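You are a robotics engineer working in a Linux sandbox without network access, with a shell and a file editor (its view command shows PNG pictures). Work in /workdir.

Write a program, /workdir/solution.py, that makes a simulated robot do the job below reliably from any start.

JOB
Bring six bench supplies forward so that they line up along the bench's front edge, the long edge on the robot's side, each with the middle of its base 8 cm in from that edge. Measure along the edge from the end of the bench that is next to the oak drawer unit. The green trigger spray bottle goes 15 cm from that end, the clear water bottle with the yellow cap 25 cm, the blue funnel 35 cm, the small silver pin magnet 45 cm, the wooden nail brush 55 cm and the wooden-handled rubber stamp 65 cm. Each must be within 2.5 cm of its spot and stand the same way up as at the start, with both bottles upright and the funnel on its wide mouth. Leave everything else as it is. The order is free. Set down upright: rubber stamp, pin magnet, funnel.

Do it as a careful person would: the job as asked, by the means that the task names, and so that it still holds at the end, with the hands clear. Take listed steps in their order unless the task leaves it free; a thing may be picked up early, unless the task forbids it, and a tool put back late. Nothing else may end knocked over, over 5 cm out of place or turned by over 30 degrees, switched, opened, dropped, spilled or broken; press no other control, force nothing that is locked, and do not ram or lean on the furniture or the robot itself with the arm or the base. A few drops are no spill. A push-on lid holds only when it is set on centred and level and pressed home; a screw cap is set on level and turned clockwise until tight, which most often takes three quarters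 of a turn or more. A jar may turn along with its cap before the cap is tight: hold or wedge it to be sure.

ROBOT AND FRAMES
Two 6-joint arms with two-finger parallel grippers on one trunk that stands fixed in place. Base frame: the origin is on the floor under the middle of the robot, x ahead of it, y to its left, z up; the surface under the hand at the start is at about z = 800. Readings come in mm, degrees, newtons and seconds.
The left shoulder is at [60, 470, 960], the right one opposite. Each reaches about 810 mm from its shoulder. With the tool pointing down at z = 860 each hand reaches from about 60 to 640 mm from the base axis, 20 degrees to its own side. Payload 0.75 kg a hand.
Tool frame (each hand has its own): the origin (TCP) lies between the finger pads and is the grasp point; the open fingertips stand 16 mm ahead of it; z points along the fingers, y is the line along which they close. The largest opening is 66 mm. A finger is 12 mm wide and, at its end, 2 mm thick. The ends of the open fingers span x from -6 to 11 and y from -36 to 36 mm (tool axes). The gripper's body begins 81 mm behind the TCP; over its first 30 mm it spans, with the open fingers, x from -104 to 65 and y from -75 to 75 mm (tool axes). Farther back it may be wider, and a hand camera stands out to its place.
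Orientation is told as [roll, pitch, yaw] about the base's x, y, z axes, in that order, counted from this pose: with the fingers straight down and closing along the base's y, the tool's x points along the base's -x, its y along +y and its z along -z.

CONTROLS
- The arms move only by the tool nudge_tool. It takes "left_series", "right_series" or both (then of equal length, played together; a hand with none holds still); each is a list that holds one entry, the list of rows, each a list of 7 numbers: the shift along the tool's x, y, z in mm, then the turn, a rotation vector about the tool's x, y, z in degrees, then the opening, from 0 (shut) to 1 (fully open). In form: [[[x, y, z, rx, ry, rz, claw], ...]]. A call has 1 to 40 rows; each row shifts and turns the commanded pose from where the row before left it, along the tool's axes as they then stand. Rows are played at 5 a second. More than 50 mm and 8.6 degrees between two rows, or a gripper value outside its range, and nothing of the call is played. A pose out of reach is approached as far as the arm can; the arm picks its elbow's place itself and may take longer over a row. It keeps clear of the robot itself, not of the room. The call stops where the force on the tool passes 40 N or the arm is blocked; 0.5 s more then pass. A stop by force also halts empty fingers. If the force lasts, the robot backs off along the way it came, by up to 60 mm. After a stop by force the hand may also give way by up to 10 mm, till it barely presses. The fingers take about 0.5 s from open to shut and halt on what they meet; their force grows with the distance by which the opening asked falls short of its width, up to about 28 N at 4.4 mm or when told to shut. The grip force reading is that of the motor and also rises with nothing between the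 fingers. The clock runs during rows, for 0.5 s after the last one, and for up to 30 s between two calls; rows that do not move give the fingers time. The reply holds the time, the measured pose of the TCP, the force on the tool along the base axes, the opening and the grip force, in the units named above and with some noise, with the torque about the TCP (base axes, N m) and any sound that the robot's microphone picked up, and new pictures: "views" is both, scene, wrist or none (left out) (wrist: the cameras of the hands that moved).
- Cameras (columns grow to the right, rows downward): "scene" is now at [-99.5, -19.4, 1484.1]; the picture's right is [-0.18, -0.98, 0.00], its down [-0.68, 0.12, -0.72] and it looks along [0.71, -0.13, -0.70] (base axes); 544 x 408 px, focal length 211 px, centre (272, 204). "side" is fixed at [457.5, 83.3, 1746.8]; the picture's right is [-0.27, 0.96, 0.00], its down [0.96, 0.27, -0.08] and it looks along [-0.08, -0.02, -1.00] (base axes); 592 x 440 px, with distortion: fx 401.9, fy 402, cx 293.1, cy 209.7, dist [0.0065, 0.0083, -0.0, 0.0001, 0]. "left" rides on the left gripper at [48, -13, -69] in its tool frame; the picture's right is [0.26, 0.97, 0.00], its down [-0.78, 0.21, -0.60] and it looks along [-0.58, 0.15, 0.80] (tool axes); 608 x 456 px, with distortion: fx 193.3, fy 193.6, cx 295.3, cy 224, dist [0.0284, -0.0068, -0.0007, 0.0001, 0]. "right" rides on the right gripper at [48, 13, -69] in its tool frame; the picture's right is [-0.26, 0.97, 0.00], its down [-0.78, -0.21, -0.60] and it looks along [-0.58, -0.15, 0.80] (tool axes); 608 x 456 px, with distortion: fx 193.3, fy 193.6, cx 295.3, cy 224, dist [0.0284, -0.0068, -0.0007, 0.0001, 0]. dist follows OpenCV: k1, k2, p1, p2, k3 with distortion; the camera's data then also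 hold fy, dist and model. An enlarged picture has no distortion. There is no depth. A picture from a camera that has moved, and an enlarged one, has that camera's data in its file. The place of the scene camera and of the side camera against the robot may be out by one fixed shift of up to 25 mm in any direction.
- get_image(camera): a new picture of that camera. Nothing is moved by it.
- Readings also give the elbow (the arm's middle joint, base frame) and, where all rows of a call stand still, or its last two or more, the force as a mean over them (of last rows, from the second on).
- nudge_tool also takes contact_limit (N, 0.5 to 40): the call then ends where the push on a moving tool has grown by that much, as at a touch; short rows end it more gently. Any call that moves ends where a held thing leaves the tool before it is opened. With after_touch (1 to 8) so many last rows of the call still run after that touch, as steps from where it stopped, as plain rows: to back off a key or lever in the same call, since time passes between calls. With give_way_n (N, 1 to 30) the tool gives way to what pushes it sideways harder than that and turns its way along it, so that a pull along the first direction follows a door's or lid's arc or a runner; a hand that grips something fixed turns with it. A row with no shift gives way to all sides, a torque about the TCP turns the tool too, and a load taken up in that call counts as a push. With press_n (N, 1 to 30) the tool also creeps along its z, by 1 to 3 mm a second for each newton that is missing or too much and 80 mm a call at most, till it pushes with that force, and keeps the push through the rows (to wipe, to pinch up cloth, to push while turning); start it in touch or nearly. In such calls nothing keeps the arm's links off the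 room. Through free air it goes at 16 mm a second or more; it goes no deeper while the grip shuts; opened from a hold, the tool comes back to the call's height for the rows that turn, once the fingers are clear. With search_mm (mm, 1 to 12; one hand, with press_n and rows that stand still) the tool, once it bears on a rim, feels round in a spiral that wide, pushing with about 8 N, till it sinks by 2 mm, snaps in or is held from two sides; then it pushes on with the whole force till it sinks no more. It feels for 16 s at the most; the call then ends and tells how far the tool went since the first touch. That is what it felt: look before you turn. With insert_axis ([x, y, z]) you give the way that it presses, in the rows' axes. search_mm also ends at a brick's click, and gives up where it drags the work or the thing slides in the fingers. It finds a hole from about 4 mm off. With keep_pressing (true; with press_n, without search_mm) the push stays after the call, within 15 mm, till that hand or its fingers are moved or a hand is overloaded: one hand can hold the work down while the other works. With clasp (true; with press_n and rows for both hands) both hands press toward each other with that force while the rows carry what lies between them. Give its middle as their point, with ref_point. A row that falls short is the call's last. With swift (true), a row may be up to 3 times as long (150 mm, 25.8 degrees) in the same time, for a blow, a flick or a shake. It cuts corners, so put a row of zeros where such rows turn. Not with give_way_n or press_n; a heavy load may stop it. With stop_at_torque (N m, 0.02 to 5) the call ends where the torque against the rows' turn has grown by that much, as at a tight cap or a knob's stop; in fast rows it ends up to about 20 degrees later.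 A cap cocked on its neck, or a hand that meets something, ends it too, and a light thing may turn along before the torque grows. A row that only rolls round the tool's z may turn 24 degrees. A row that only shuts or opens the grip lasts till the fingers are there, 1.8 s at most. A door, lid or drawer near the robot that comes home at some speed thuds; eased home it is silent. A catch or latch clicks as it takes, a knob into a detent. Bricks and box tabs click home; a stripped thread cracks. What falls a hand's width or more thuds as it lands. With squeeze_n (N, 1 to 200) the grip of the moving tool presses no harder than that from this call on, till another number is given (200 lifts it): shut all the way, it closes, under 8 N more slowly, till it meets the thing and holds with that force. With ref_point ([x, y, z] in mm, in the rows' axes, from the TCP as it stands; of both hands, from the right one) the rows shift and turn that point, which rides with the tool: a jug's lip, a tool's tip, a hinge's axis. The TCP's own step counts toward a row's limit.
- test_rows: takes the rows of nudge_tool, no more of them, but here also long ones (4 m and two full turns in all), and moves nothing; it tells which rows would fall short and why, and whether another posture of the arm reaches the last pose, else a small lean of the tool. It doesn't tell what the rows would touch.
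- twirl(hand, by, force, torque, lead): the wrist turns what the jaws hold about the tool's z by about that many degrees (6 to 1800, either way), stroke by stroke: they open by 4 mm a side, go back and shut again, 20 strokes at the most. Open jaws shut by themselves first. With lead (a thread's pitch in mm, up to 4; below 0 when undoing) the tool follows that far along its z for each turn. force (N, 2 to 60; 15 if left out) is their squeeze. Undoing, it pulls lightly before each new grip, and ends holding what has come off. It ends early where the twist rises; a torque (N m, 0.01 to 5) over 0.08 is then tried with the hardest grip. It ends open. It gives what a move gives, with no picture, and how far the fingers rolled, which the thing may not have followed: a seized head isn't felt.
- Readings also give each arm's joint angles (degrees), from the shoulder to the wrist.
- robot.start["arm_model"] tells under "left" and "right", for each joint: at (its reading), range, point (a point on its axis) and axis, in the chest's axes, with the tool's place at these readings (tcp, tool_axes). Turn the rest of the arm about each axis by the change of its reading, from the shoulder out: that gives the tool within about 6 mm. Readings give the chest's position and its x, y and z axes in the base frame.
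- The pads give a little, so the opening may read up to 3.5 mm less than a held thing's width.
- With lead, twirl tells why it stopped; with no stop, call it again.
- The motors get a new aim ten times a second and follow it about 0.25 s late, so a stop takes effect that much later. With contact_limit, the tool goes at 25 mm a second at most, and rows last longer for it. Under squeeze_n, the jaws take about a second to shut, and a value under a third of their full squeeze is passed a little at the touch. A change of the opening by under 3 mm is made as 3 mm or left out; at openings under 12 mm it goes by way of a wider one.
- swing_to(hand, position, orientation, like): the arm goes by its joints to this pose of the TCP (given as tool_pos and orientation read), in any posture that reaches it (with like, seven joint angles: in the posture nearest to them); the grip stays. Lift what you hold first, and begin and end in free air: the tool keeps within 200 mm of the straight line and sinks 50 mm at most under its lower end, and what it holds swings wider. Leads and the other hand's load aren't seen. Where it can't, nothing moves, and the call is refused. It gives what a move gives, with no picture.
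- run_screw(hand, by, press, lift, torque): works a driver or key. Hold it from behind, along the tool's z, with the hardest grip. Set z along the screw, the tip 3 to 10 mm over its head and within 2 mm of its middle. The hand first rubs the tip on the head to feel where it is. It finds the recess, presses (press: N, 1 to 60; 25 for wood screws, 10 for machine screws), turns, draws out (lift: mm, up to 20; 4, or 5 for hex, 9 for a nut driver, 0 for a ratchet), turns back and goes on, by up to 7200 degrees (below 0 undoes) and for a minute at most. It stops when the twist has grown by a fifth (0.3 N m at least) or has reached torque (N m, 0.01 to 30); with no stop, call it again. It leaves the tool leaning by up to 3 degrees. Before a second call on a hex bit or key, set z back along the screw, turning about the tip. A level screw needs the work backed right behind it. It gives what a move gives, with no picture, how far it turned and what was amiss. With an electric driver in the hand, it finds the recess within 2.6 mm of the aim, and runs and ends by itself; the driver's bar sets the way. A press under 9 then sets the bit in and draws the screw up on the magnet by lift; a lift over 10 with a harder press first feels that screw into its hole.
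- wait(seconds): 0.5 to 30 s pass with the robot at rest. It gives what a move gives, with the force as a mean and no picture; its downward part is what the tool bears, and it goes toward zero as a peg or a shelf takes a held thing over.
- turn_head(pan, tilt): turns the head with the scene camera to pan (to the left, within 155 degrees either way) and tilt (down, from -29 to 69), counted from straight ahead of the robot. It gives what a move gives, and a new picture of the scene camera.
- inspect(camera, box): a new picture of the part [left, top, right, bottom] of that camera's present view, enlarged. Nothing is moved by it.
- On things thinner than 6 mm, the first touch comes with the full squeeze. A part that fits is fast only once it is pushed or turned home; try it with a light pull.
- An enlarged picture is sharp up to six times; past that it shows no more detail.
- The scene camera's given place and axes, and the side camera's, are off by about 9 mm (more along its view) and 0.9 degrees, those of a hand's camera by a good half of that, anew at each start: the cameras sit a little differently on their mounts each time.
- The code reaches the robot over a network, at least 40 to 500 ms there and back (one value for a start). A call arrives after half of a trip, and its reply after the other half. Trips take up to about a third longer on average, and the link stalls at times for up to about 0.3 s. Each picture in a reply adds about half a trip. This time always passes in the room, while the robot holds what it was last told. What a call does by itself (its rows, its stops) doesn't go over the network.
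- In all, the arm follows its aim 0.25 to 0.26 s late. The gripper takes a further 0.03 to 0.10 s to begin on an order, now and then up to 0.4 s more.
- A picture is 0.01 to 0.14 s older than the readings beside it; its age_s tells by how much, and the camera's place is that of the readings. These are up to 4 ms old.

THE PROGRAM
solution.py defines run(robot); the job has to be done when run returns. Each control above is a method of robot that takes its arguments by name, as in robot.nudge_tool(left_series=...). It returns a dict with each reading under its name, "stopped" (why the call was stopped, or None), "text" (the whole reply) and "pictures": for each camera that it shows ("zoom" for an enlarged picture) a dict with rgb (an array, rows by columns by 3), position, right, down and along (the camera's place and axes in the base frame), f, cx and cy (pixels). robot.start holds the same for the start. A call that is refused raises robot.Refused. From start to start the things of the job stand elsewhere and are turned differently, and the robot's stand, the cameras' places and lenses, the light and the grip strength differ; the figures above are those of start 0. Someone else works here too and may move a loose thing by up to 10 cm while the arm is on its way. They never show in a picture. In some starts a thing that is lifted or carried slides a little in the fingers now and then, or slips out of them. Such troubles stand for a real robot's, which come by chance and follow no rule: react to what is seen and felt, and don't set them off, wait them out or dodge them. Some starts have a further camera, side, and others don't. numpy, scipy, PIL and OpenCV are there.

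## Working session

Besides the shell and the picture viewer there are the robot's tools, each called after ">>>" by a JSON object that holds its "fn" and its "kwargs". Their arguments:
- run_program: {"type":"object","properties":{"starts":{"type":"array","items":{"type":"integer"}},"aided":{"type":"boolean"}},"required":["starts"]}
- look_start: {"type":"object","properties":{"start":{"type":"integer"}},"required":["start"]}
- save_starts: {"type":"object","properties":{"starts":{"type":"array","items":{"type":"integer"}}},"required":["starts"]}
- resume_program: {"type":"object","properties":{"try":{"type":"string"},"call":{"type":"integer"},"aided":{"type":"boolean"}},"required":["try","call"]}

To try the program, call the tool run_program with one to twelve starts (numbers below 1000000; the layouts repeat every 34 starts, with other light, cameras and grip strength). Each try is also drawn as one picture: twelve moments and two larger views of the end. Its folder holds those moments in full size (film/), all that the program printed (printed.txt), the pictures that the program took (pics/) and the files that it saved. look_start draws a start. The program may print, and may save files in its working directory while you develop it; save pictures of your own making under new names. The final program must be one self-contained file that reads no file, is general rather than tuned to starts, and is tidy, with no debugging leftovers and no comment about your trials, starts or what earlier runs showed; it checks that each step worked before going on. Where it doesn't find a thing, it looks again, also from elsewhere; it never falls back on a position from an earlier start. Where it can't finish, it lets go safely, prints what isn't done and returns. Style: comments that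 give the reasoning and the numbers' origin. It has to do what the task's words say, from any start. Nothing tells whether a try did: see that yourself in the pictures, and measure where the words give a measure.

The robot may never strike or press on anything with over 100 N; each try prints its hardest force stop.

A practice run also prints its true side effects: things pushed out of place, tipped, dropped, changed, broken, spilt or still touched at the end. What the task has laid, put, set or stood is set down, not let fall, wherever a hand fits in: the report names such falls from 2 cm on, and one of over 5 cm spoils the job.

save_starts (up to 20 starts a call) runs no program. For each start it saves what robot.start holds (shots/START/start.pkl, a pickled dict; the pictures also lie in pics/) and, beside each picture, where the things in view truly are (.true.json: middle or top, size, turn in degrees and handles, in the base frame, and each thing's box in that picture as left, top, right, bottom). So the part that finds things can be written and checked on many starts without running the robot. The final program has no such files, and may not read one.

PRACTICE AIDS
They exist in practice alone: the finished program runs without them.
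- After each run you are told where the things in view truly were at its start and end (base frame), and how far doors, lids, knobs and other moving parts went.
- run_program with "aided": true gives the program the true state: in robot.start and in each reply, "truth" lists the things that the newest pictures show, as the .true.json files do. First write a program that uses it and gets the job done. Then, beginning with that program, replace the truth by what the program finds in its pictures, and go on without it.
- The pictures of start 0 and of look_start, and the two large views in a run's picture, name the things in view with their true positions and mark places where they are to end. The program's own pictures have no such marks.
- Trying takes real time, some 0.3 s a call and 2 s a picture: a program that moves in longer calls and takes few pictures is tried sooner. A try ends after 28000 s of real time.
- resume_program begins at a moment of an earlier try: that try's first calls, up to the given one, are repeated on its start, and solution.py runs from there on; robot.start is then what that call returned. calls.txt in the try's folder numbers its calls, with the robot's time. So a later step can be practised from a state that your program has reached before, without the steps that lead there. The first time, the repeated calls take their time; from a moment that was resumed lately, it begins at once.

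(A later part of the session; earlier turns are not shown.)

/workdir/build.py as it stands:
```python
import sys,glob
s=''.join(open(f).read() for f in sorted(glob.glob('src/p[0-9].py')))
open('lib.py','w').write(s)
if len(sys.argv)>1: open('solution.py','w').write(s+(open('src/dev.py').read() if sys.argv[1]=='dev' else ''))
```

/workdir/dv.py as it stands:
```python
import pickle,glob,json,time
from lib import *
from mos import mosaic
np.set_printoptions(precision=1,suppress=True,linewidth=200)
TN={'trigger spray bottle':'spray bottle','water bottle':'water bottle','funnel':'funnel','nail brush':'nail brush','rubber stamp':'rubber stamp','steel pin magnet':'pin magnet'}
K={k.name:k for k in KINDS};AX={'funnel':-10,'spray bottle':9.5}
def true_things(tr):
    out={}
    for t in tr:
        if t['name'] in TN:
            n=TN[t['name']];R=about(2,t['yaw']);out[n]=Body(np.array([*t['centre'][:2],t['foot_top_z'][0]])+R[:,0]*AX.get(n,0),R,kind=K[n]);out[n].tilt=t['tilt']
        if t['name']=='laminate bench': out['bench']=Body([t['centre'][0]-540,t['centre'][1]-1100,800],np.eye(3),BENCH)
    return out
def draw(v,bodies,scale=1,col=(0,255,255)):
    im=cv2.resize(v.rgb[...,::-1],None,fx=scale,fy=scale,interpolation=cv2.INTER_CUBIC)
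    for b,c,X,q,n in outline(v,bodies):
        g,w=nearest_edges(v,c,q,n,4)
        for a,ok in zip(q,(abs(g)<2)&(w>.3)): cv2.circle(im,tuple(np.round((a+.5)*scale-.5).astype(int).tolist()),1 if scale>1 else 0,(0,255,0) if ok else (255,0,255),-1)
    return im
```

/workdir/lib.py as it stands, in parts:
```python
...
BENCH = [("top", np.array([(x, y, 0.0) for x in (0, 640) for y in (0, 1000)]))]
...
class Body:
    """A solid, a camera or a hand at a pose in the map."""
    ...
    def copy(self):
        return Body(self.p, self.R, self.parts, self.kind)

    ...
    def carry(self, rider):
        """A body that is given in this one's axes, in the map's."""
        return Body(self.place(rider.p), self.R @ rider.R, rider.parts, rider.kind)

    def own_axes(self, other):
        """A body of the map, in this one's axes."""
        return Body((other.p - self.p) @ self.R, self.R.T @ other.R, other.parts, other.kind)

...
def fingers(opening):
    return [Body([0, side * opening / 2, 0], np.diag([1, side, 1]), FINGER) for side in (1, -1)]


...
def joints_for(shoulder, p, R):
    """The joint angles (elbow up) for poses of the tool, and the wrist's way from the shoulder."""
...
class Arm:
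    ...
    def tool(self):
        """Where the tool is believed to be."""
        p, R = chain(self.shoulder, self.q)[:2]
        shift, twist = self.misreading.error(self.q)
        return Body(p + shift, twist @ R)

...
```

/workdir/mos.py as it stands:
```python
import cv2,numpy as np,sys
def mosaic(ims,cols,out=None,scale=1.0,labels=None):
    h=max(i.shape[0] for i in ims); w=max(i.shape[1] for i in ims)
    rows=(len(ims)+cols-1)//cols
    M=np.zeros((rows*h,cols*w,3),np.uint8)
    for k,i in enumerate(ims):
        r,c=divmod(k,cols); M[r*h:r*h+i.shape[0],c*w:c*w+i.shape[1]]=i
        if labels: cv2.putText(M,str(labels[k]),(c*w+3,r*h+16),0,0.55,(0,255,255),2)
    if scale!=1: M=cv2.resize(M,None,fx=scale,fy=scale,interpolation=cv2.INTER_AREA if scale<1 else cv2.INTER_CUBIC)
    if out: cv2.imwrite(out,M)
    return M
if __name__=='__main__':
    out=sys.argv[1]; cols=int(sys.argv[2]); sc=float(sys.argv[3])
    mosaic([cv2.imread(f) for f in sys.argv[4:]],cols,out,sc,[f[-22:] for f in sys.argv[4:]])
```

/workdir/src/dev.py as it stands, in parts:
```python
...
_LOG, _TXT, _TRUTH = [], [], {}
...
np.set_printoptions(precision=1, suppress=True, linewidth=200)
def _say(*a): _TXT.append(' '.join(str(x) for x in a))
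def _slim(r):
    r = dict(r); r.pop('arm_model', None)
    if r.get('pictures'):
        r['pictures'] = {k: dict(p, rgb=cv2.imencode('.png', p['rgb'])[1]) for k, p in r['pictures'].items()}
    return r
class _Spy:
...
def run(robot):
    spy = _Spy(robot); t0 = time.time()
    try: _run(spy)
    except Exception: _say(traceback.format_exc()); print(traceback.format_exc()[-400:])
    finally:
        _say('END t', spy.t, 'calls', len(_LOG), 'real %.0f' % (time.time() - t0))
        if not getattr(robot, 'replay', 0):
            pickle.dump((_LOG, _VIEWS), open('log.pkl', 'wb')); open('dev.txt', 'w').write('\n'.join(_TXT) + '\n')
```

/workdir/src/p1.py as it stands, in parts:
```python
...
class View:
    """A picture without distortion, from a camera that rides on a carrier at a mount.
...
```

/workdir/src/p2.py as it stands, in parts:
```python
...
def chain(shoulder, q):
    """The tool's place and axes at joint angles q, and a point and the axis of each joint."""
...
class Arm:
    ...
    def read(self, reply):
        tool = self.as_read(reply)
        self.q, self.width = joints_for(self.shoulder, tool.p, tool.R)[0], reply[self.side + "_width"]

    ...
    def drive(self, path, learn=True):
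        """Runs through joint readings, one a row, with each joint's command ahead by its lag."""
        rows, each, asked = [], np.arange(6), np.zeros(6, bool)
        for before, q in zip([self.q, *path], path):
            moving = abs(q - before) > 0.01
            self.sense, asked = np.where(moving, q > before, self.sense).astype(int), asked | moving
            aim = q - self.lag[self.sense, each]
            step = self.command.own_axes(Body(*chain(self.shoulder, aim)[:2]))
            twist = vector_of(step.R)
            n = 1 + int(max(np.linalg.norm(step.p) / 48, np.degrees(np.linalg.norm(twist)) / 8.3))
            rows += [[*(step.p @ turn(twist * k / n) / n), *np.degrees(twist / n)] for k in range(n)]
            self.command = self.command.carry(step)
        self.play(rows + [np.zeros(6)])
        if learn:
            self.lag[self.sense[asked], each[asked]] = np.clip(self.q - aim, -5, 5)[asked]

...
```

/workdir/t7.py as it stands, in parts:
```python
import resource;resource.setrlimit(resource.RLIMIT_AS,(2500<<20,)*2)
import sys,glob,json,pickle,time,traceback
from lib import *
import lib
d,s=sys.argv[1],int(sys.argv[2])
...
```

```bash
cd /workdir && python3 - <<'EOF'
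s=open('src/p2.py').read()
s=s.replace('''            step = self.command.own_axes(Body(*chain(self.shoulder, aim)[:2]))
''','''            command = Body(*chain(self.shoulder, aim)[:2])
            step, self.command = self.command.own_axes(command), command
''')
s=s.replace("            self.command = self.command.carry(step)\n","")
open('src/p2.py','w').write(s)
s=open('src/dev.py').read()
s=s.replace("def _say(*a): _TXT.append(' '.join(str(x) for x in a))","""def _say(*a):
    _TXT.append(' '.join(str(x) for x in a))
    with open(_OUT, 'a') as f: f.write(_TXT[-1] + '\\n')
_OUT = 'dev.txt'""")
s=s.replace("; open('dev.txt', 'w').write('\\n'.join(_TXT) + '\\n')","")
s=s.replace("    spy = _Spy(robot); t0","    import resource\n    try: resource.setrlimit(resource.RLIMIT_DATA, (1500 << 20,) * 2)\n    except Exception as e: _say('no limit', e)\n    spy = _Spy(robot); t0")
s=s.replace("'real %.0f' % (time.time() - t0))","'real %.0f' % (time.time() - t0), 'rss', resource.getrusage(0).ru_maxrss >> 10)")
open('src/dev.py','w').write(s)
EOF
python3 build.py dev; export OMP_NUM_THREADS=1 OPENBLAS_NUM_THREADS=1; timeout 200 python3 t7.py runs/006_start3 3 2>&1 | tail -30 | cut -c700-2500 | head -3;  timeout 200 python3 t7.py runs/006_start3 3 2>&1 | tail -4
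```

```text
07. 1105.]; s/031_left.png 191; l 12 [ 425.  443. 1174.]; r 12 [ 401. -206. 1106.]; r 1 [ 401. -206. 1106.]; /035_right.png 191; r 12 [ 426. -414. 1179.]; r 3 [ 426. -414. 1179.]; r 19 [ 459. -144. 1073.]; s/040_zoom.png 191; s/041_zoom.png 191; r 5 [ 458. -143. 1074.]; r 1 [ 458. -143. 1074.]; Traceback (most recent call last):


  File "/workdir/t7.py", line 13, in pic
    f=files.pop(0);j=json.load(open(f[:-4]+'.json'));j=j.get('camera',j);j={k:np.array(v) if isinstance(v,list) else v for k,v in j.items()}
IndexError: pop from empty list
191
```

>>> {"fn": "run_program", "kwargs": {"starts": [3], "aided": true}}

```text
start 3: the program ran to its end; ended at 627 s after 395 calls; force stops 3, the hardest at 40 N; side effects: none; picture: runs/008_start3/film.png
truly, at the start (base frame, mm): nail brush middle [515.0, 187.0, 817.0], turned -90.0 degrees; laminate bench middle [810.0, 750.0, 400.0], turned -90.0 degrees; rubber stamp middle [491.0, 383.0, 839.0], turned -90.0 degrees; steel pin magnet middle [506.0, 272.0, 813.0], turned -30.0 degrees; trigger spray bottle middle [463.0, -109.0, 912.0], turned -90.0 degrees; water bottle middle [550.0, -10.0, 906.0], turned -90.0 degrees; funnel middle [650.0, 120.0, 862.0], turned -90.0 degrees; spray bottle trigger middle [463.0, -78.0, 980.0], turned to -0.0 degrees (shut 0.0, open 20.0); lid middle [550.0, -10.0, 1010.0], turned -90.0 degrees
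truly, at the end (base frame, mm): nail brush middle [351.0, 197.0, 817.0], turned -91.0 degrees; laminate bench middle [810.0, 750.0, 400.0], turned -90.0 degrees; rubber stamp middle [351.0, 297.0, 839.0], turned -91.0 degrees; steel pin magnet middle [347.0, 96.0, 813.0], turned -46.0 degrees; trigger spray bottle middle [345.0, -202.0, 912.0], turned -50.0 degrees; water bottle middle [354.0, -109.0, 906.0], turned -114.0 degrees; funnel middle [343.0, -1.0, 862.0], turned -90.0 degrees; spray bottle trigger middle [326.0, -179.0, 980.0], turned to -0.0 degrees (shut 0.0, open 20.0); lid middle [354.0, -109.0, 1010.0], turned -114.0 degrees; big amethyst cluster middle [612.0, 527.0, 829.0], turned -90.0 degrees; pale amethyst middle [659.0, 509.0, 829.0], turned -90.0 degrees; small bismuth bar middle [603.0, 599.0, 812.0], turned -90.0 degrees; long dark amethyst middle [655.0, 559.0, 824.0], turned -90.0 degrees; bismuth crystal middle [622.0, 606.0, 816.0], turned -90.0 degrees; small dark amethyst middle [683.0, 501.0, 818.0], turned -90.0 degrees; green bismuth note middle [624.0, 620.0, 808.0], its own corners [[601.0, 643.0, 809.0], [596.0, 601.0, 808.0], [648.0, 593.0, 808.0], [646.0, 647.0, 808.0]], 100% lying open
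truly, parts that move: spray bottle trigger turns from 0 (shut) to 20 (open) degrees: -0 at the start, -0 to -0 on the way, -0 at the end
Looking again: the left arm stopped: stopped in row 4 (left hand): the force on the tool passed its limit at 40 N (the readings are from after the stop); the commanded pose is now the measured one.
Looking again: the left arm stopped: stopped in row 17 (left hand): the held thing left the tool; the commanded pose is now the measured one.
Looking again: the left arm stopped: stopped in row 4 (left hand): the force on the tool passed its limit at 40 N (the readings are from after the stop); the commanded pose is now the measured one.
Looking again: the left arm stopped: stopped in row 2 (left hand): the force on the tool passed its limit at 40 N (the readings are from after the stop); the commanded pose is now the measured one.
```

```bash
cd /workdir; grep -v settle runs/008_start3/dev.txt | cut -c1-230 | sed 's/  */ /g'
```

```text
mount left [ 0. -1.9 -7.7 0.1 -0.1 0.1]
mount right [-2.1 4.3 5.5 -0.5 -0.1 -0.1]
survey@23 spray [195 233] e[2 2] water [282 342] e[2 2] funne [382 482] e[2 2] nail [246 539] e[1 2] rubbe [221 735] e[0 2] pin m [236 624] e[0 2] clutter 279
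 look@25 l d [ 4.6 -10.9 2.2] [-1.4 -0.1 1.1] agree - 0.8 0.9 0.9 0.9 0.9 0.9 
 look@28 r d [ 6.8 -15.2 -0.8] [ 3.5 2.6 -4. ] agree 0.9 0.8 0.8 - 0.9 0.9 0.8 
MOVE@29 t49 spray bottle right [ 472.5 -129.2 1008. 90. 20. ] -> [ 357.7 -218. 1038. 130. 20. ] cost 0.6
 look@36 r d [0.8 0.9 3.3] [ 2.2 -0.3 0.5] agree 1.0 0.7 0.9 0.8 - - - target d[-1.3 -0.3] cr0.72 
 look@38 r d [-0.2 -0.3 -0.9] [ 0.1 -0.1 -0.1] agree - 0.7 0.9 - - 0.8 - target d[ 0.2 -0.2] cr0.68 
 look@42 r d [ 0.3 0.1 -0.6] [0. 0. 0.] agree - 0.7 0.8 - - - - target d[0.2 0.5] cr0.68 
 gripped w 23.8 miss [-0.1 -1.2 -1.7]
 look@49 r d [ 0. -0.2 0.5] [ 0. -0. -0.] agree - - 0.7 - - - held d[-0.7 -0.3 -0.3] lean0.4 z31.6 w23.8 true e[1.9 0.4] z31.0 lean0
 look@56 r d [ 1.7 -1. 1. ] [ 0.5 -0.3 -0.4] agree - 0.8 - 0.9 - 0.8 held d[-0.5 -0.2 -0.2] lean0.9 z33.0 w23.8 true e[1. 3.6] z31.0 lean1
 down@60 z 0.9 calls 3
survey@69 spray [ 82 141] e[1 0] water [282 342] e[2 2] funne [382 482] e[2 2] nail [246 539] e[1 2] rubbe [221 735] e[0 2] pin m [237 624] e[1 2] clutter 347
MOVE@69 t108 nail brush left [522.3 176.6 825. -90. 10. ] -> [356.2 187. 855. -90. 10. ] cost 0.7
 look@76 l d [ 2.4 0.2 -0.4] [-0.1 -0.2 0. ] agree - 0.3 0.7 0.9 - 0.8 0.3 target d[-1. 0.6] cr0.92 
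 look@78 l d [-0.3 -0.1 0.4] [ 0. 0. -0.] agree - 0.4 0.4 0.9 - - 0.2 target d[ 0.4 -0.1] cr0.86 
 look@80 l d [-0.1 -0.1 -0. ] [ 0.1 -0. -0. ] agree - 0.4 0.3 0.6 - - 0.2 target d[ 0.6 -0.4] cr0.57 
 gripped w 33.7 miss [-2.1 -0.2 -3.2]
 look@84 l d [ 0.3 -0.1 0.4] [ 0. -0.1 -0. ] agree - 0.3 0.4 - - 0.0 held d[ 0.6 -0. -0.6] lean1.1 z34.9 w33.7 true e[0.5 2.5] z34.0 lean0
 look@89 l d [-0.7 -1.1 -0.2] [-0.2 -0.3 -0. ] agree - 0.0 0.8 - 0.2 0.5 held d[ 0.2 -0. -0.2] lean1.0 z35.7 w33.6 true e[0.5 1.8] z34.0 lean1
 down@94 z -4.0 calls 4
survey@103 spray [ 82 141] e[1 0] water [282 342] e[2 2] funne [382 482] e[2 2] nail [ 82 549] e[1 2] rubbe [221 735] e[0 2] pin m [237 624] e[1 2] clutter 345
MOVE@103 t165 water bottle left [ 558.7 -20.4 1007. -50. 50. ] -> [ 357.3 -119. 1037. -90. 50. ] cost 1.6
 look@110 l d [2.1 0.1 0.1] [0.4 0.3 0. ] agree - 0.7 0.9 - - - - target d[-0.1 0. ] cr0.73 
 look@115 l d [ 0.3 -0.2 0.5] [-0.1 0.1 -0. ] agree - 0.7 0.0 - - - - target d[ 0.1 -0. ] cr0.74 
 look@117 l d [-0.2 -0. 0.1] [ 0.1 0. -0. ] agree - 0.7 - - - - - target d[ 0.4 -0.1] cr0.69 
 gripped w 28.1 miss [-0.9 -1.7 1.7]
 look@121 l d [ 0.3 -0.2 0.5] [-0.1 -0.1 0. ] agree - - - - - - held d[0. 0. 0.1] lean0.5 z27.5 w28.1 true e[0. 0.7] z28.0 lean0
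!! call 124 stopped in row 4 (left hand): the force on the tool passed its limit at 40 N (the readings are from after the stop); the commanded pose is now the measured one []
 down@132 z -0.4 calls 8
survey@141 spray [ 82 141] e[1 0] water [271 348] e[2 2] funne [382 482] e[2 2] nail [ 82 549] e[1 2] rubbe [221 735] e[0 2] pin m [237 624] e[1 2] clutter 343
MOVE@141 t222 pin magnet left [512.5 261.8 823. -80. 0. ] -> [356.6 90. 853. -90. 0. ] cost 1.4
 look@149 l d [-0.4 0.2 -0.9] [-0. -0.1 -0.1] agree - 0.8 0.9 0.9 0.0 0.2 0.4 target d[-0. 0.2] cr0.92 
 look@151 l d [-0. -0. 0.5] [ 0.1 -0.1 0.1] agree - 0.6 0.5 0.9 0.0 0.0 0.4 target d[ 0.4 -0.3] cr0.92 
 look@153 l d [-0.9 -0.3 1.2] [ 0.2 -0.1 -0.1] agree - 0.3 - 0.9 0.0 - 0.3 target d[ 0.2 -1.2] cr0.86 
 gripped w 21.0 miss [-1.3 1.3 -1. ]
 look@157 l d [ 0.2 0.1 -0.3] [0.1 0. 0.1] agree - 0.2 0.4 0.0 0.1 0.4 held d[-1. 0.2 0.9] lean1.7 z28.1 w21.0 true e[ 0.7 -0.3] z30.0 lean1
!! call 160 stopped in row 17 (left hand): the held thing left the tool; the commanded pose is now the measured one []
survey@169 spray [ 82 141] e[1 0] water [271 348] e[2 2] funne [382 482] e[2 2] nail [ 82 549] e[1 2] rubbe [221 735] e[0 2] pin m [ 99 454] e[-1 2] clutter 343
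MOVE@169 t269 pin magnet right [376. 91.4 823. 70. 30. ] -> [356.6 90. 853. 70. 30. ] cost 0.9
 look@176 r d [-2.1 -1.8 -2.2] [-0.4 0.5 -0.4] agree - 0.9 0.4 - 0.9 0.7 0.7 target d[ 0.2 -0.3] cr0.73 
 look@183 r d [ 0. -0.8 -0.7] [0. 0.1 0. ] agree - 0.9 0.2 - 0.9 0.4 0.5 target d[0.5 0.6] cr0.53 
 look@188 r d [-0.3 -0.7 1.2] [0. 0.1 0.2] agree - 0.8 0.2 - 0.1 - 0.4 target d[0.7 1.7] cr0.40 
 gripped w 11.8 miss [0.6 0.6 1.4]
 look@192 r d [0.6 0.6 0.8] [ 0.1 -0. -0. ] agree - 0.9 - - 0.7 - held d[-0.7 -0.5 0.6] lean1.3 z26.5 w11.8 true e[2.5 5.1] z26.0 lean1
 look@197 r d [0.1 0. 0.1] [ 0.1 0. -0. ] agree - 0.9 - - 0.9 - held d[-0.3 -0.5 1.7] lean2.0 z27.9 w11.8 true e[2.9 6.8] z29.0 lean0
 down@201 z -1.7 calls 3
survey@210 spray [ 82 141] e[1 0] water [270 348] e[1 2] funne [382 482] e[2 2] nail [ 82 549] e[1 2] rubbe [221 735] e[0 2] pin m [ 77 448] e[0 2] clutter 343
MOVE@210 t334 water bottle left [ 547.4 -14.7 1007. -70. 50. ] -> [ 357.3 -119. 1037. -90. 50. ] cost 1.6
 look@217 l d [ 1. 0.1 -1.5] [-0.3 -0.2 0.3] agree - - - 0.7 - 0.7 - target d[-0.3 0. ] cr0.70 
 look@219 l d [0.2 0. 0.2] [-0.1 -0.2 -0. ] agree - - - 0.7 - 0.7 - target d[0. 0.2] cr0.72 
 look@221 l d [ 0.1 -0.2 0.5] [ 0.1 -0. 0.1] agree - - - 0.7 - 0.6 - target d[ 0.2 -0.1] cr0.62 
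 gripped w 27.7 miss [ 0.6 -1.5 -0.3]
 look@225 l d [-0.2 -0.3 0.6] [-0.2 -0.3 -0. ] agree - - - 0.7 - - held d[-0.3 0.1 -0.4] lean0.7 z29.4 w27.6 true e[1.5 1.2] z28.0 lean1
!! call 228 stopped in row 4 (left hand): the force on the tool passed its limit at 40 N (the readings are from after the stop); the commanded pose is now the measured one []
 down@232 z 0.3 calls 4
survey@241 spray [ 82 141] e[1 0] water [265 347] e[2 2] funne [382 482] e[2 2] nail [ 82 549] e[1 2] rubbe [221 735] e[0 2] pin m [ 77 448] e[0 2] clutter 343
MOVE@241 t382 water bottle left [ 541.8 -15.4 1007. -70. 50. ] -> [ 357.3 -119. 1037. -90. 50. ] cost 1.5
 look@248 l d [-0.1 0.2 -1.1] [-0.1 0.1 -0. ] agree - - - 0.6 - - 0.7 target d[0.1 0.1] cr0.68 
 look@251 l d [0.3 0. 0.2] [-0.1 -0.1 -0.1] agree - - - 0.7 - - 0.7 target d[-0. 0.1] cr0.68 
 look@253 l d [ 0.3 -0.1 0.3] [ 0. -0.1 -0.1] agree - - - 0.7 - - 0.6 target d[ 0.3 -0. ] cr0.63 
 gripped w 27.7 miss [-0.2 -1.6 -1.2]
 look@261 l d [ 0. -0.2 0.4] [-0.2 -0.2 -0.1] agree - - - 0.7 - - held d[ 0.1 0.2 -0.6] lean1.2 z27.8 w27.7 true e[-0.9 0.1] z27.0 lean1
!! call 264 stopped in row 2 (left hand): the force on the tool passed its limit at 40 N (the readings are from after the stop); the commanded pose is now the measured one []
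 down@268 z -0.5 calls 4
survey@277 spray [ 82 141] e[1 0] water [266 347] e[1 2] funne [382 482] e[2 2] nail [ 82 549] e[1 2] rubbe [221 735] e[0 2] pin m [ 77 448] e[0 2] clutter 343
MOVE@277 t436 water bottle left [ 543.3 -15.1 1007. -70. 50. ] -> [ 357.3 -119. 1037. -90. 50. ] cost 1.6
 look@283 l d [-0. 0. -0.2] [-0.1 0. -0. ] agree - - - 0.6 - - 0.7 target d[0.2 0.2] cr0.69 
 look@286 l d [0. 0.3 0.1] [ 0. -0.1 0. ] agree - - - 0.7 - - 0.7 target d[0.1 0.1] cr0.69 
 look@293 l d [0.2 0. 0.7] [ 0.1 -0. -0. ] agree - - - 0.7 - - 0.6 target d[ 0.1 -0.2] cr0.60 
 gripped w 28.1 miss [-1. -0.4 0.2]
 look@303 l d [-0.2 -0.2 0.3] [-0.1 -0.1 -0. ] agree - - - 0.6 - - held d[-0.1 0.2 -0.7] lean0.5 z27.1 w28.1 true e[1.2 1.7] z26.0 lean1
 look@308 l d [-0.5 0. 1. ] [-0. -0. 0.1] agree - - - 0.7 - - held d[1.7 0.2 1.2] lean1.0 z30.7 w28.0 true e[0.7 1.9] z31.0 lean2
 down@314 z 1.4 calls 5
survey@323 spray [ 82 141] e[1 0] water [ 85 243] e[1 2] funne [382 482] e[2 2] nail [ 82 549] e[1 2] rubbe [221 735] e[0 2] pin m [ 77 448] e[0 2] clutter 353
MOVE@323 t506 funnel left [658.2 119.9 904. -30. 40. ] -> [356.9 -7. 934. -30. 40. ] cost 2.2
 look@331 l d [ 0.8 -0.6 -1.2] [0.2 0.1 0.1] agree - 0.8 - - - - - target d[-0.4 0.3] cr0.80 
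 look@333 l d [ 0.5 -0.1 -0.4] [0. 0. 0.1] agree - 0.8 - - - - - target d[-0.2 0. ] cr0.75 
 look@335 l d [ 0.3 -0.1 0.3] [-0.1 -0.1 -0. ] agree - 0.7 - - - - - target d[-0.1 0.1] cr0.69 
 gripped w 16.4 miss [ 1.4 -0.2 -0.5]
 look@339 l d [0.1 0.1 0.5] [-0.1 -0.1 0. ] agree - - - - - - held d[ 0.4 -0.2 2.3] lean0.9 z30.2 w14.6 true e[3.1 1.1] z26.0 lean3
 look@345 l d [-2.5 0.4 0. ] [ 0. -0.5 -0.2] agree - - 0.4 - 0.6 0.4 held d[0.4 0.1 1.3] lean4.4 z26.5 w12.1 true e[ 4.3 -0.8] z15.0 lean6
 down@353 z -0.7 calls 4
survey@362 spray [ 82 141] e[1 0] water [ 85 243] e[1 2] funne [ 74 360] e[1 1] nail [ 82 549] e[1 2] rubbe [221 735] e[0 2] pin m [ 77 448] e[0 2] clutter 357
MOVE@362 t571 rubber stamp left [496.9 372.9 860. -70. 20. ] -> [355.8 287. 890. -70. 20. ] cost 2.2
 look@371 l d [-0.3 0.1 0.5] [ 0.3 -0.2 -0.2] agree - 0.7 - 0.0 - - - target d[-0.4 0.6] cr0.73 
 look@373 l d [-0.4 0. 0.3] [ 0.2 -0. 0. ] agree - 0.7 0.0 - - 0.0 - target d[0.1 0. ] cr0.73 
 look@375 l d [-0.2 0.6 0.5] [ 0.1 0.2 -0. ] agree - 0.5 0.0 - - 0.0 - target d[-0. -0.8] cr0.34 
 gripped w 27.4 miss [-0.9 0.3 -0.1]
 look@378 l d [ 0.3 -0.1 0.5] [ 0. 0. -0.1] agree - 0.0 0.0 - 0.0 - held d[ 0.5 0.2 -0.4] lean1.5 z31.5 w27.4 true e[0.4 2.4] z31.0 lean1
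 look@383 l d [ 0. -0. -0.1] [-0. -0. 0.] agree - 0.0 0.4 - 0.0 - held d[ 0. 0. -0.2] lean2.0 z30.9 w27.4 true e[1.4 2.7] z30.0 lean1
 down@386 z 3.7 calls 3
survey@395 spray [ 82 141] e[1 0] water [ 85 243] e[1 2] funne [ 73 360] e[0 1] nail [ 82 549] e[1 2] rubbe [ 81 649] e[0 2] pin m [ 77 448] e[0 2] clutter 359
END t 624.5 calls 396 real 791 rss 255
```

View /workdir/runs/008_start3/film.png

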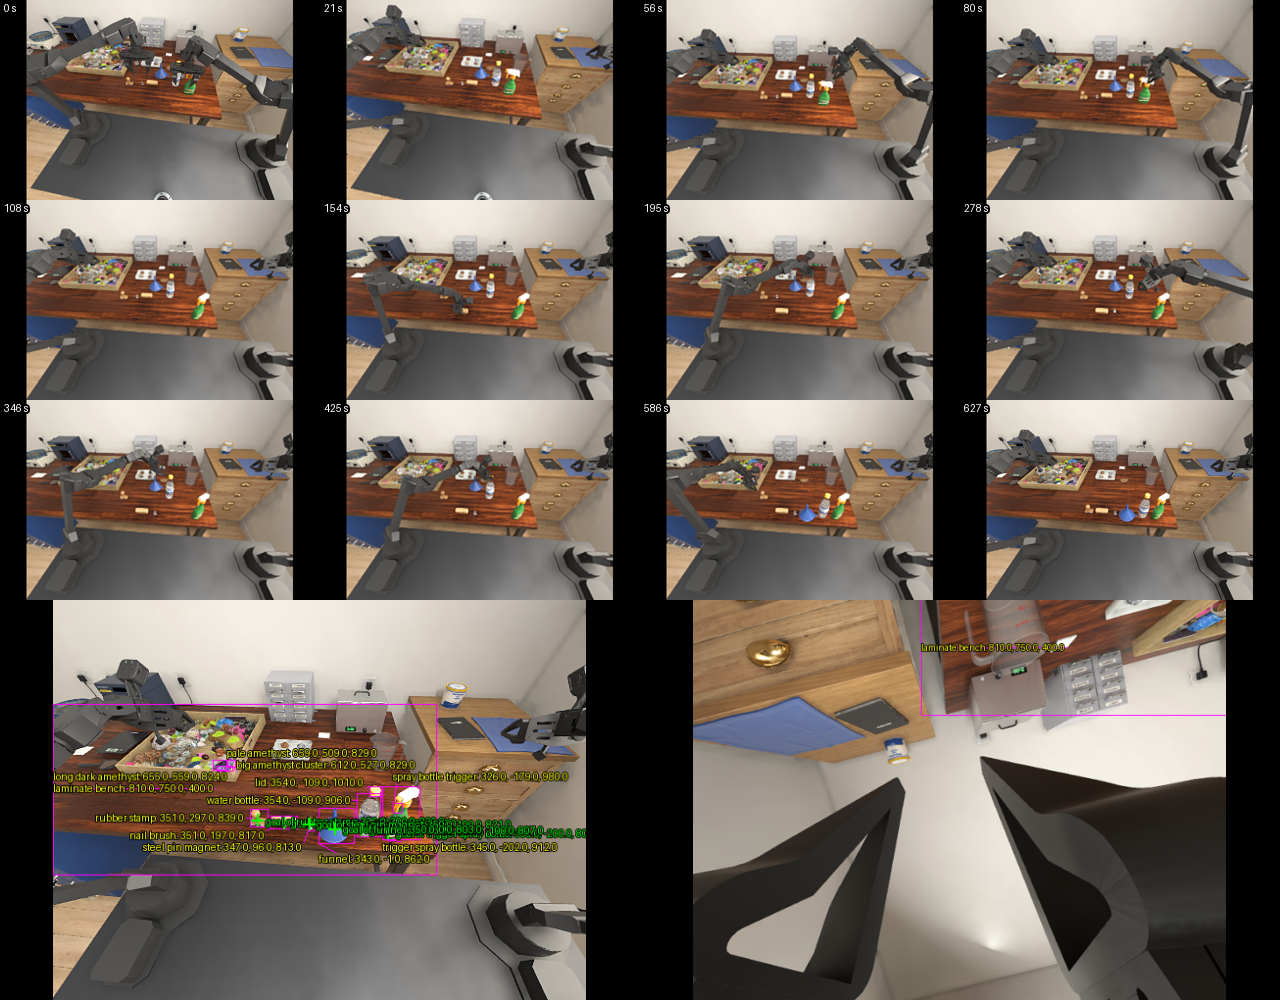

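```bash
cd /workdir
cat > lg.py <<'EOF'
import resource;resource.setrlimit(resource.RLIMIT_DATA,(1500<<20,)*2)
from dv import *
import sys
def load(d): return pickle.load(open(glob.glob(f'runs/{d}*/log.pkl')[0],'rb'))
def pic(r,k=None):
    p=r['pictures'][k] if k else list(r['pictures'].values())[0]
    return dict(p,rgb=cv2.imdecode(p['rgb'],1))
def wview(L,V,n):
    _,p,R,mp,mR,w,bs,held,q=[v for v in V if v[0]==n][0]
    B=[Body(p_,R_,kind=K[k]) if k else Body(p_,R_,BENCH) for k,p_,R_ in bs];tool=Body(p,R)
    v=View(pic(L[n][2]),tool,Body(mp,mR));F=[tool.carry(f) for f in fingers(w)]
    if held: B.append(tool.carry(Body(held[1],held[2],kind=K[held[0]])))
    return v,B,F
def show(d,ns,cols=3,scale=1):
    L,V=load(d);ims=[]
    for n in ns:
        v,B,F=wview(L,V,n);ims.append(draw(v,B+F))
    mosaic(ims,cols,'v/a.png',scale,ns)
def qof(r,h):
    j=r[h+'_joint angles'];s=1 if h=='right' else -1
    return np.array([s*j[0],j[1],j[3],s*j[4],j[5],s*j[6]])
if __name__=='__main__': show(sys.argv[1],list(map(int,sys.argv[2:])))
EOF
python3 lg.py 008 153 157 192 335 339 345; grep settle runs/008_start3/dev.txt | awk '{printf "%s%s>%s(%s) ",$2,$3,$5,$7}'; echo; python3 - <<'EOF'
from lg import *
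L,V=load('008')
for n in list(range(117,133))+list(range(222,230))+list(range(303,315)):
    k,a,r=L[n]
    if k!='nudge_tool': continue
    q=qof(r,'left');p,R=chain(np.array([60,470,960.]),q)[:2]
    print(n,len(a['left_series'][0]),np.array(r['left_tool_pos']),np.array(r['left_wrist_force']),joints_for(np.array([60,470,960.]),p,R)[1].round(),q)
EOF
```

```text
5.0:7.8>1.6(1) 1.5:6.9>1.0(2) 4.0:7.6>2.6(4) 3.0:7.0>1.8(3) 2.0:3.8>1.8(1) 2.0:2.0>1.9(1) 4.0:12.4>1.9(1) 3.0:6.5>2.1(1) 2.0:5.8>1.1(1) 5.0:6.6>2.4(1) 3.0:6.0>2.3(3) 4.0:9.5>1.7(1) 2.0:2.9>3.0(5) 5.0:3.8>1.8(1) 4.0:10.0>3.5(1) 5.0:4.5>4.2(4) 3.0:3.8>1.0(1) 1.5:7.2>0.7(3) 1.5:3.0>1.4(1) 3.0:4.8>1.0(1) 2.0:2.4>0.9(1) 5.0:9.9>1.7(1) 4.0:11.4>2.1(1) 2.0:8.2>1.5(1) 5.0:12.7>3.8(1) 3.0:1.4>1.9(1) 4.0:27.1>4.7(5) 2.0:2.1>1.0(1) 3.0:0.8>1.5(1) 1.5:2.1>2.5(5) 1.5:1.9>1.3(4) 4.0:8.4>3.7(3) 3.0:3.2>1.8(1) 2.0:2.1>0.8(1) 2.0:5.7>0.9(3) 5.0:21.7>3.2(1) 4.0:8.0>1.2(1) 3.0:13.2>1.0(2) 2.0:4.7>1.5(4) 2.0:3.1>0.8(1) 5.0:9.3>3.5(2) 3.0:4.7>1.0(1) 2.0:2.3>1.6(1) Traceback (most recent call last):
  File "/workdir/lg.py", line 22, in <module>
    if __name__=='__main__': show(sys.argv[1],list(map(int,sys.argv[2:])))
                             ~~~~^^^^^^^^^^^^^^^^^^^^^^^^^^^^^^^^^^^^^^^^^
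  File "/workdir/lg.py", line 15, in show
    L,V=load(d);ims=[]
        ~~~~^^^
  File "/workdir/lg.py", line 4, in load
    def load(d): return pickle.load(open(glob.glob(f'runs/{d}*/log.pkl')[0],'rb'))
                                         ~~~~~~~~~~~~~~~~~~~~~~~~~~~~~~~^^^
IndexError: list index out of range
Traceback (most recent call last):
  File "<stdin>", line 2, in <module>
  File "/workdir/lg.py", line 4, in load
    def load(d): return pickle.load(open(glob.glob(f'runs/{d}*/log.pkl')[0],'rb'))
                                         ~~~~~~~~~~~~~~~~~~~~~~~~~~~~~~~^^^
IndexError: list index out of range
```

View /workdir/v/a.png

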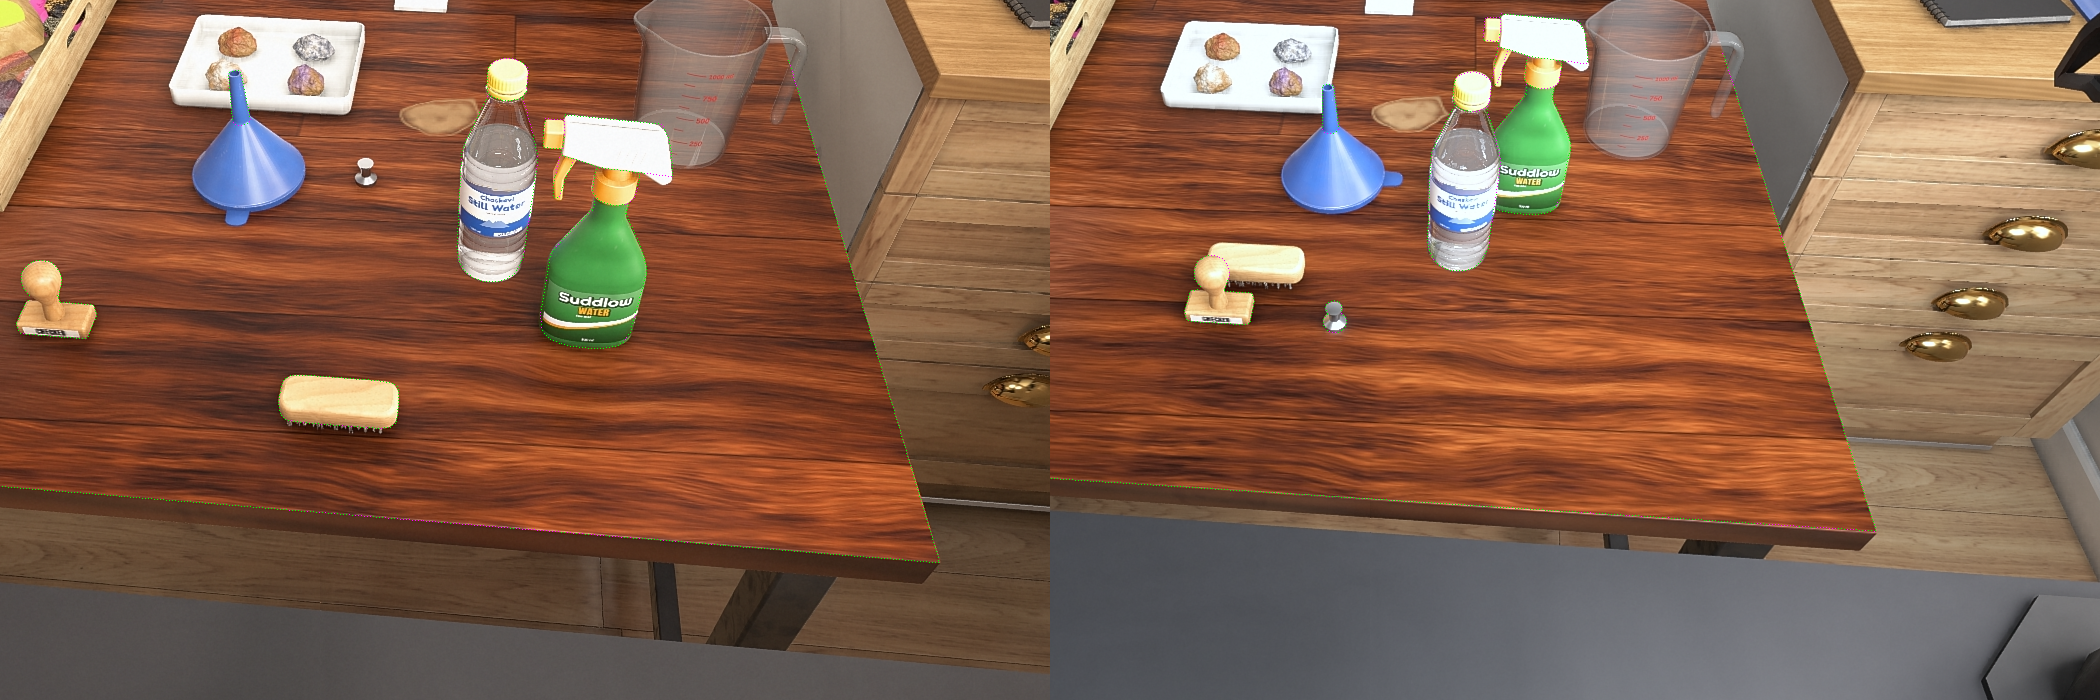

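```bash
cd /workdir && ls -la runs/008_start3; du -sh runs/008_start3/pics; ls runs/008_start3/pics | sed -n '1,400p' | grep png | tr '\n' ' ' | cut -c1-900; echo; sed -n '120,128p' runs/008_start3/calls.txt | cut -c1-300; ls -la runs/005_start3/log.pkl
```

```text
total 1464
drwxr-xr-x  4 agent agent    4096 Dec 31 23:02 .
drwxr-xr-x 13 agent agent    4096 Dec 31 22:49 ..
-rw-r--r--  1 agent agent    8593 Jan  1  1970 calls.txt
-rw-r--r--  1 agent agent   11152 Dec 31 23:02 dev.txt
drwxr-xr-x  2 agent agent    4096 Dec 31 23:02 film
-rw-r--r--  1 agent agent 1374273 Jan  1  1970 film.png
drwxr-xr-x  2 agent agent   12288 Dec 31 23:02 pics
-rw-r--r--  1 agent agent     736 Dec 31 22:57 printed.txt
-rw-r--r--  1 agent agent   69454 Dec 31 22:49 solution.py
58M	runs/008_start3/pics
000_left.png 000_right.png 000_scene.png 000_side.png 005_left.png 008_left.png 010_left.png 016_right.png 018_right.png 021_right.png 022_scene.png 023_zoom.png 024_zoom.png 025_zoom.png 026_zoom.png 027_zoom.png 028_zoom.png 031_left.png 035_right.png 040_zoom.png 041_zoom.png 045_right.png 048_right.png 053_right.png 062_right.png 063_zoom.png 064_zoom.png 070_right.png 081_zoom.png 082_zoom.png 083_zoom.png 084_zoom.png 085_zoom.png 086_zoom.png 090_zoom.png 091_zoom.png 094_left.png 097_left.png 099_left.png 104_left.png 106_zoom.png 107_zoom.png 110_left.png 122_zoom.png 123_zoom.png 124_zoom.png 125_zoom.png 126_zoom.png 127_zoom.png 131_zoom.png 132_zoom.png 135_left.png 141_left.png 143_left.png 148_left.png 149_zoom.png 150_zoom.png 165_zoom.png 166_zoom.png 167_zoom.png 168_zoom.png 169_zoom.png 170_zoom.png 173_zoom.png 174_zoom.png 179_left.png 181_left.png 183_left.png 188_

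120 196.4 s nudge_tool
121 197.4 s nudge_tool
122 197.7 s inspect
123 198.1 s inspect
124 199.6 s nudge_tool
125 201.4 s nudge_tool
126 202.7 s nudge_tool
127 204.1 s nudge_tool
128 205.4 s nudge_tool
-rw-r--r-- 1 agent agent 17082161 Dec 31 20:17 runs/005_start3/log.pkl
```

```bash
cd /workdir && python3 - <<'EOF'
s=open('src/dev.py').read()
s=s.replace("dict(p, rgb=cv2.imencode('.png', p['rgb'])[1])","dict(p, rgb=None)")
open('src/dev.py','w').write(s)
s=open('lg.py').read()
s=s.replace("def load(d): return pickle.load(open(glob.glob(f'runs/{d}*/log.pkl')[0],'rb'))","""def load(d):
    f=glob.glob(f'runs/{d}/log.pkl' if '_' in d else f'runs/{d}*/log.pkl')[0];L,V=pickle.load(open(f,'rb'))
    files=sorted([x for x in glob.glob(f[:-7]+'pics/*.png') if '/000_' not in x],key=lambda x:int(x.split('/')[-1].split('_')[0]))
    for k,a,r in L[1:]:
        for p in (r.get('pictures') or {}).values(): p['file']=files.pop(0) if files else None
    return L,V""")
s=s.replace("cv2.imdecode(p['rgb'],1)","cv2.imread(p['file'])[...,::-1].copy()")
open('lg.py','w').write(s)
import glob,re,cv2
from mos import mosaic
looks=[int(x) for x in re.findall(r'look@(\d+)',open('runs/008_start3/dev.txt').read())]
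F=[f for f in sorted(glob.glob('runs/008_start3/pics/*.png')) if ('left' in f or 'right' in f) and '/000' not in f][6:]
print(len(F),len(looks));M=dict(zip(looks,F))
ns=[153,157,192,335,339,345,117,42,375]
mosaic([cv2.imread(M[n])[40:400,100:500] for n in ns],3,'v/a.png',1.25,ns)
EOF
```

```text
48 48
```

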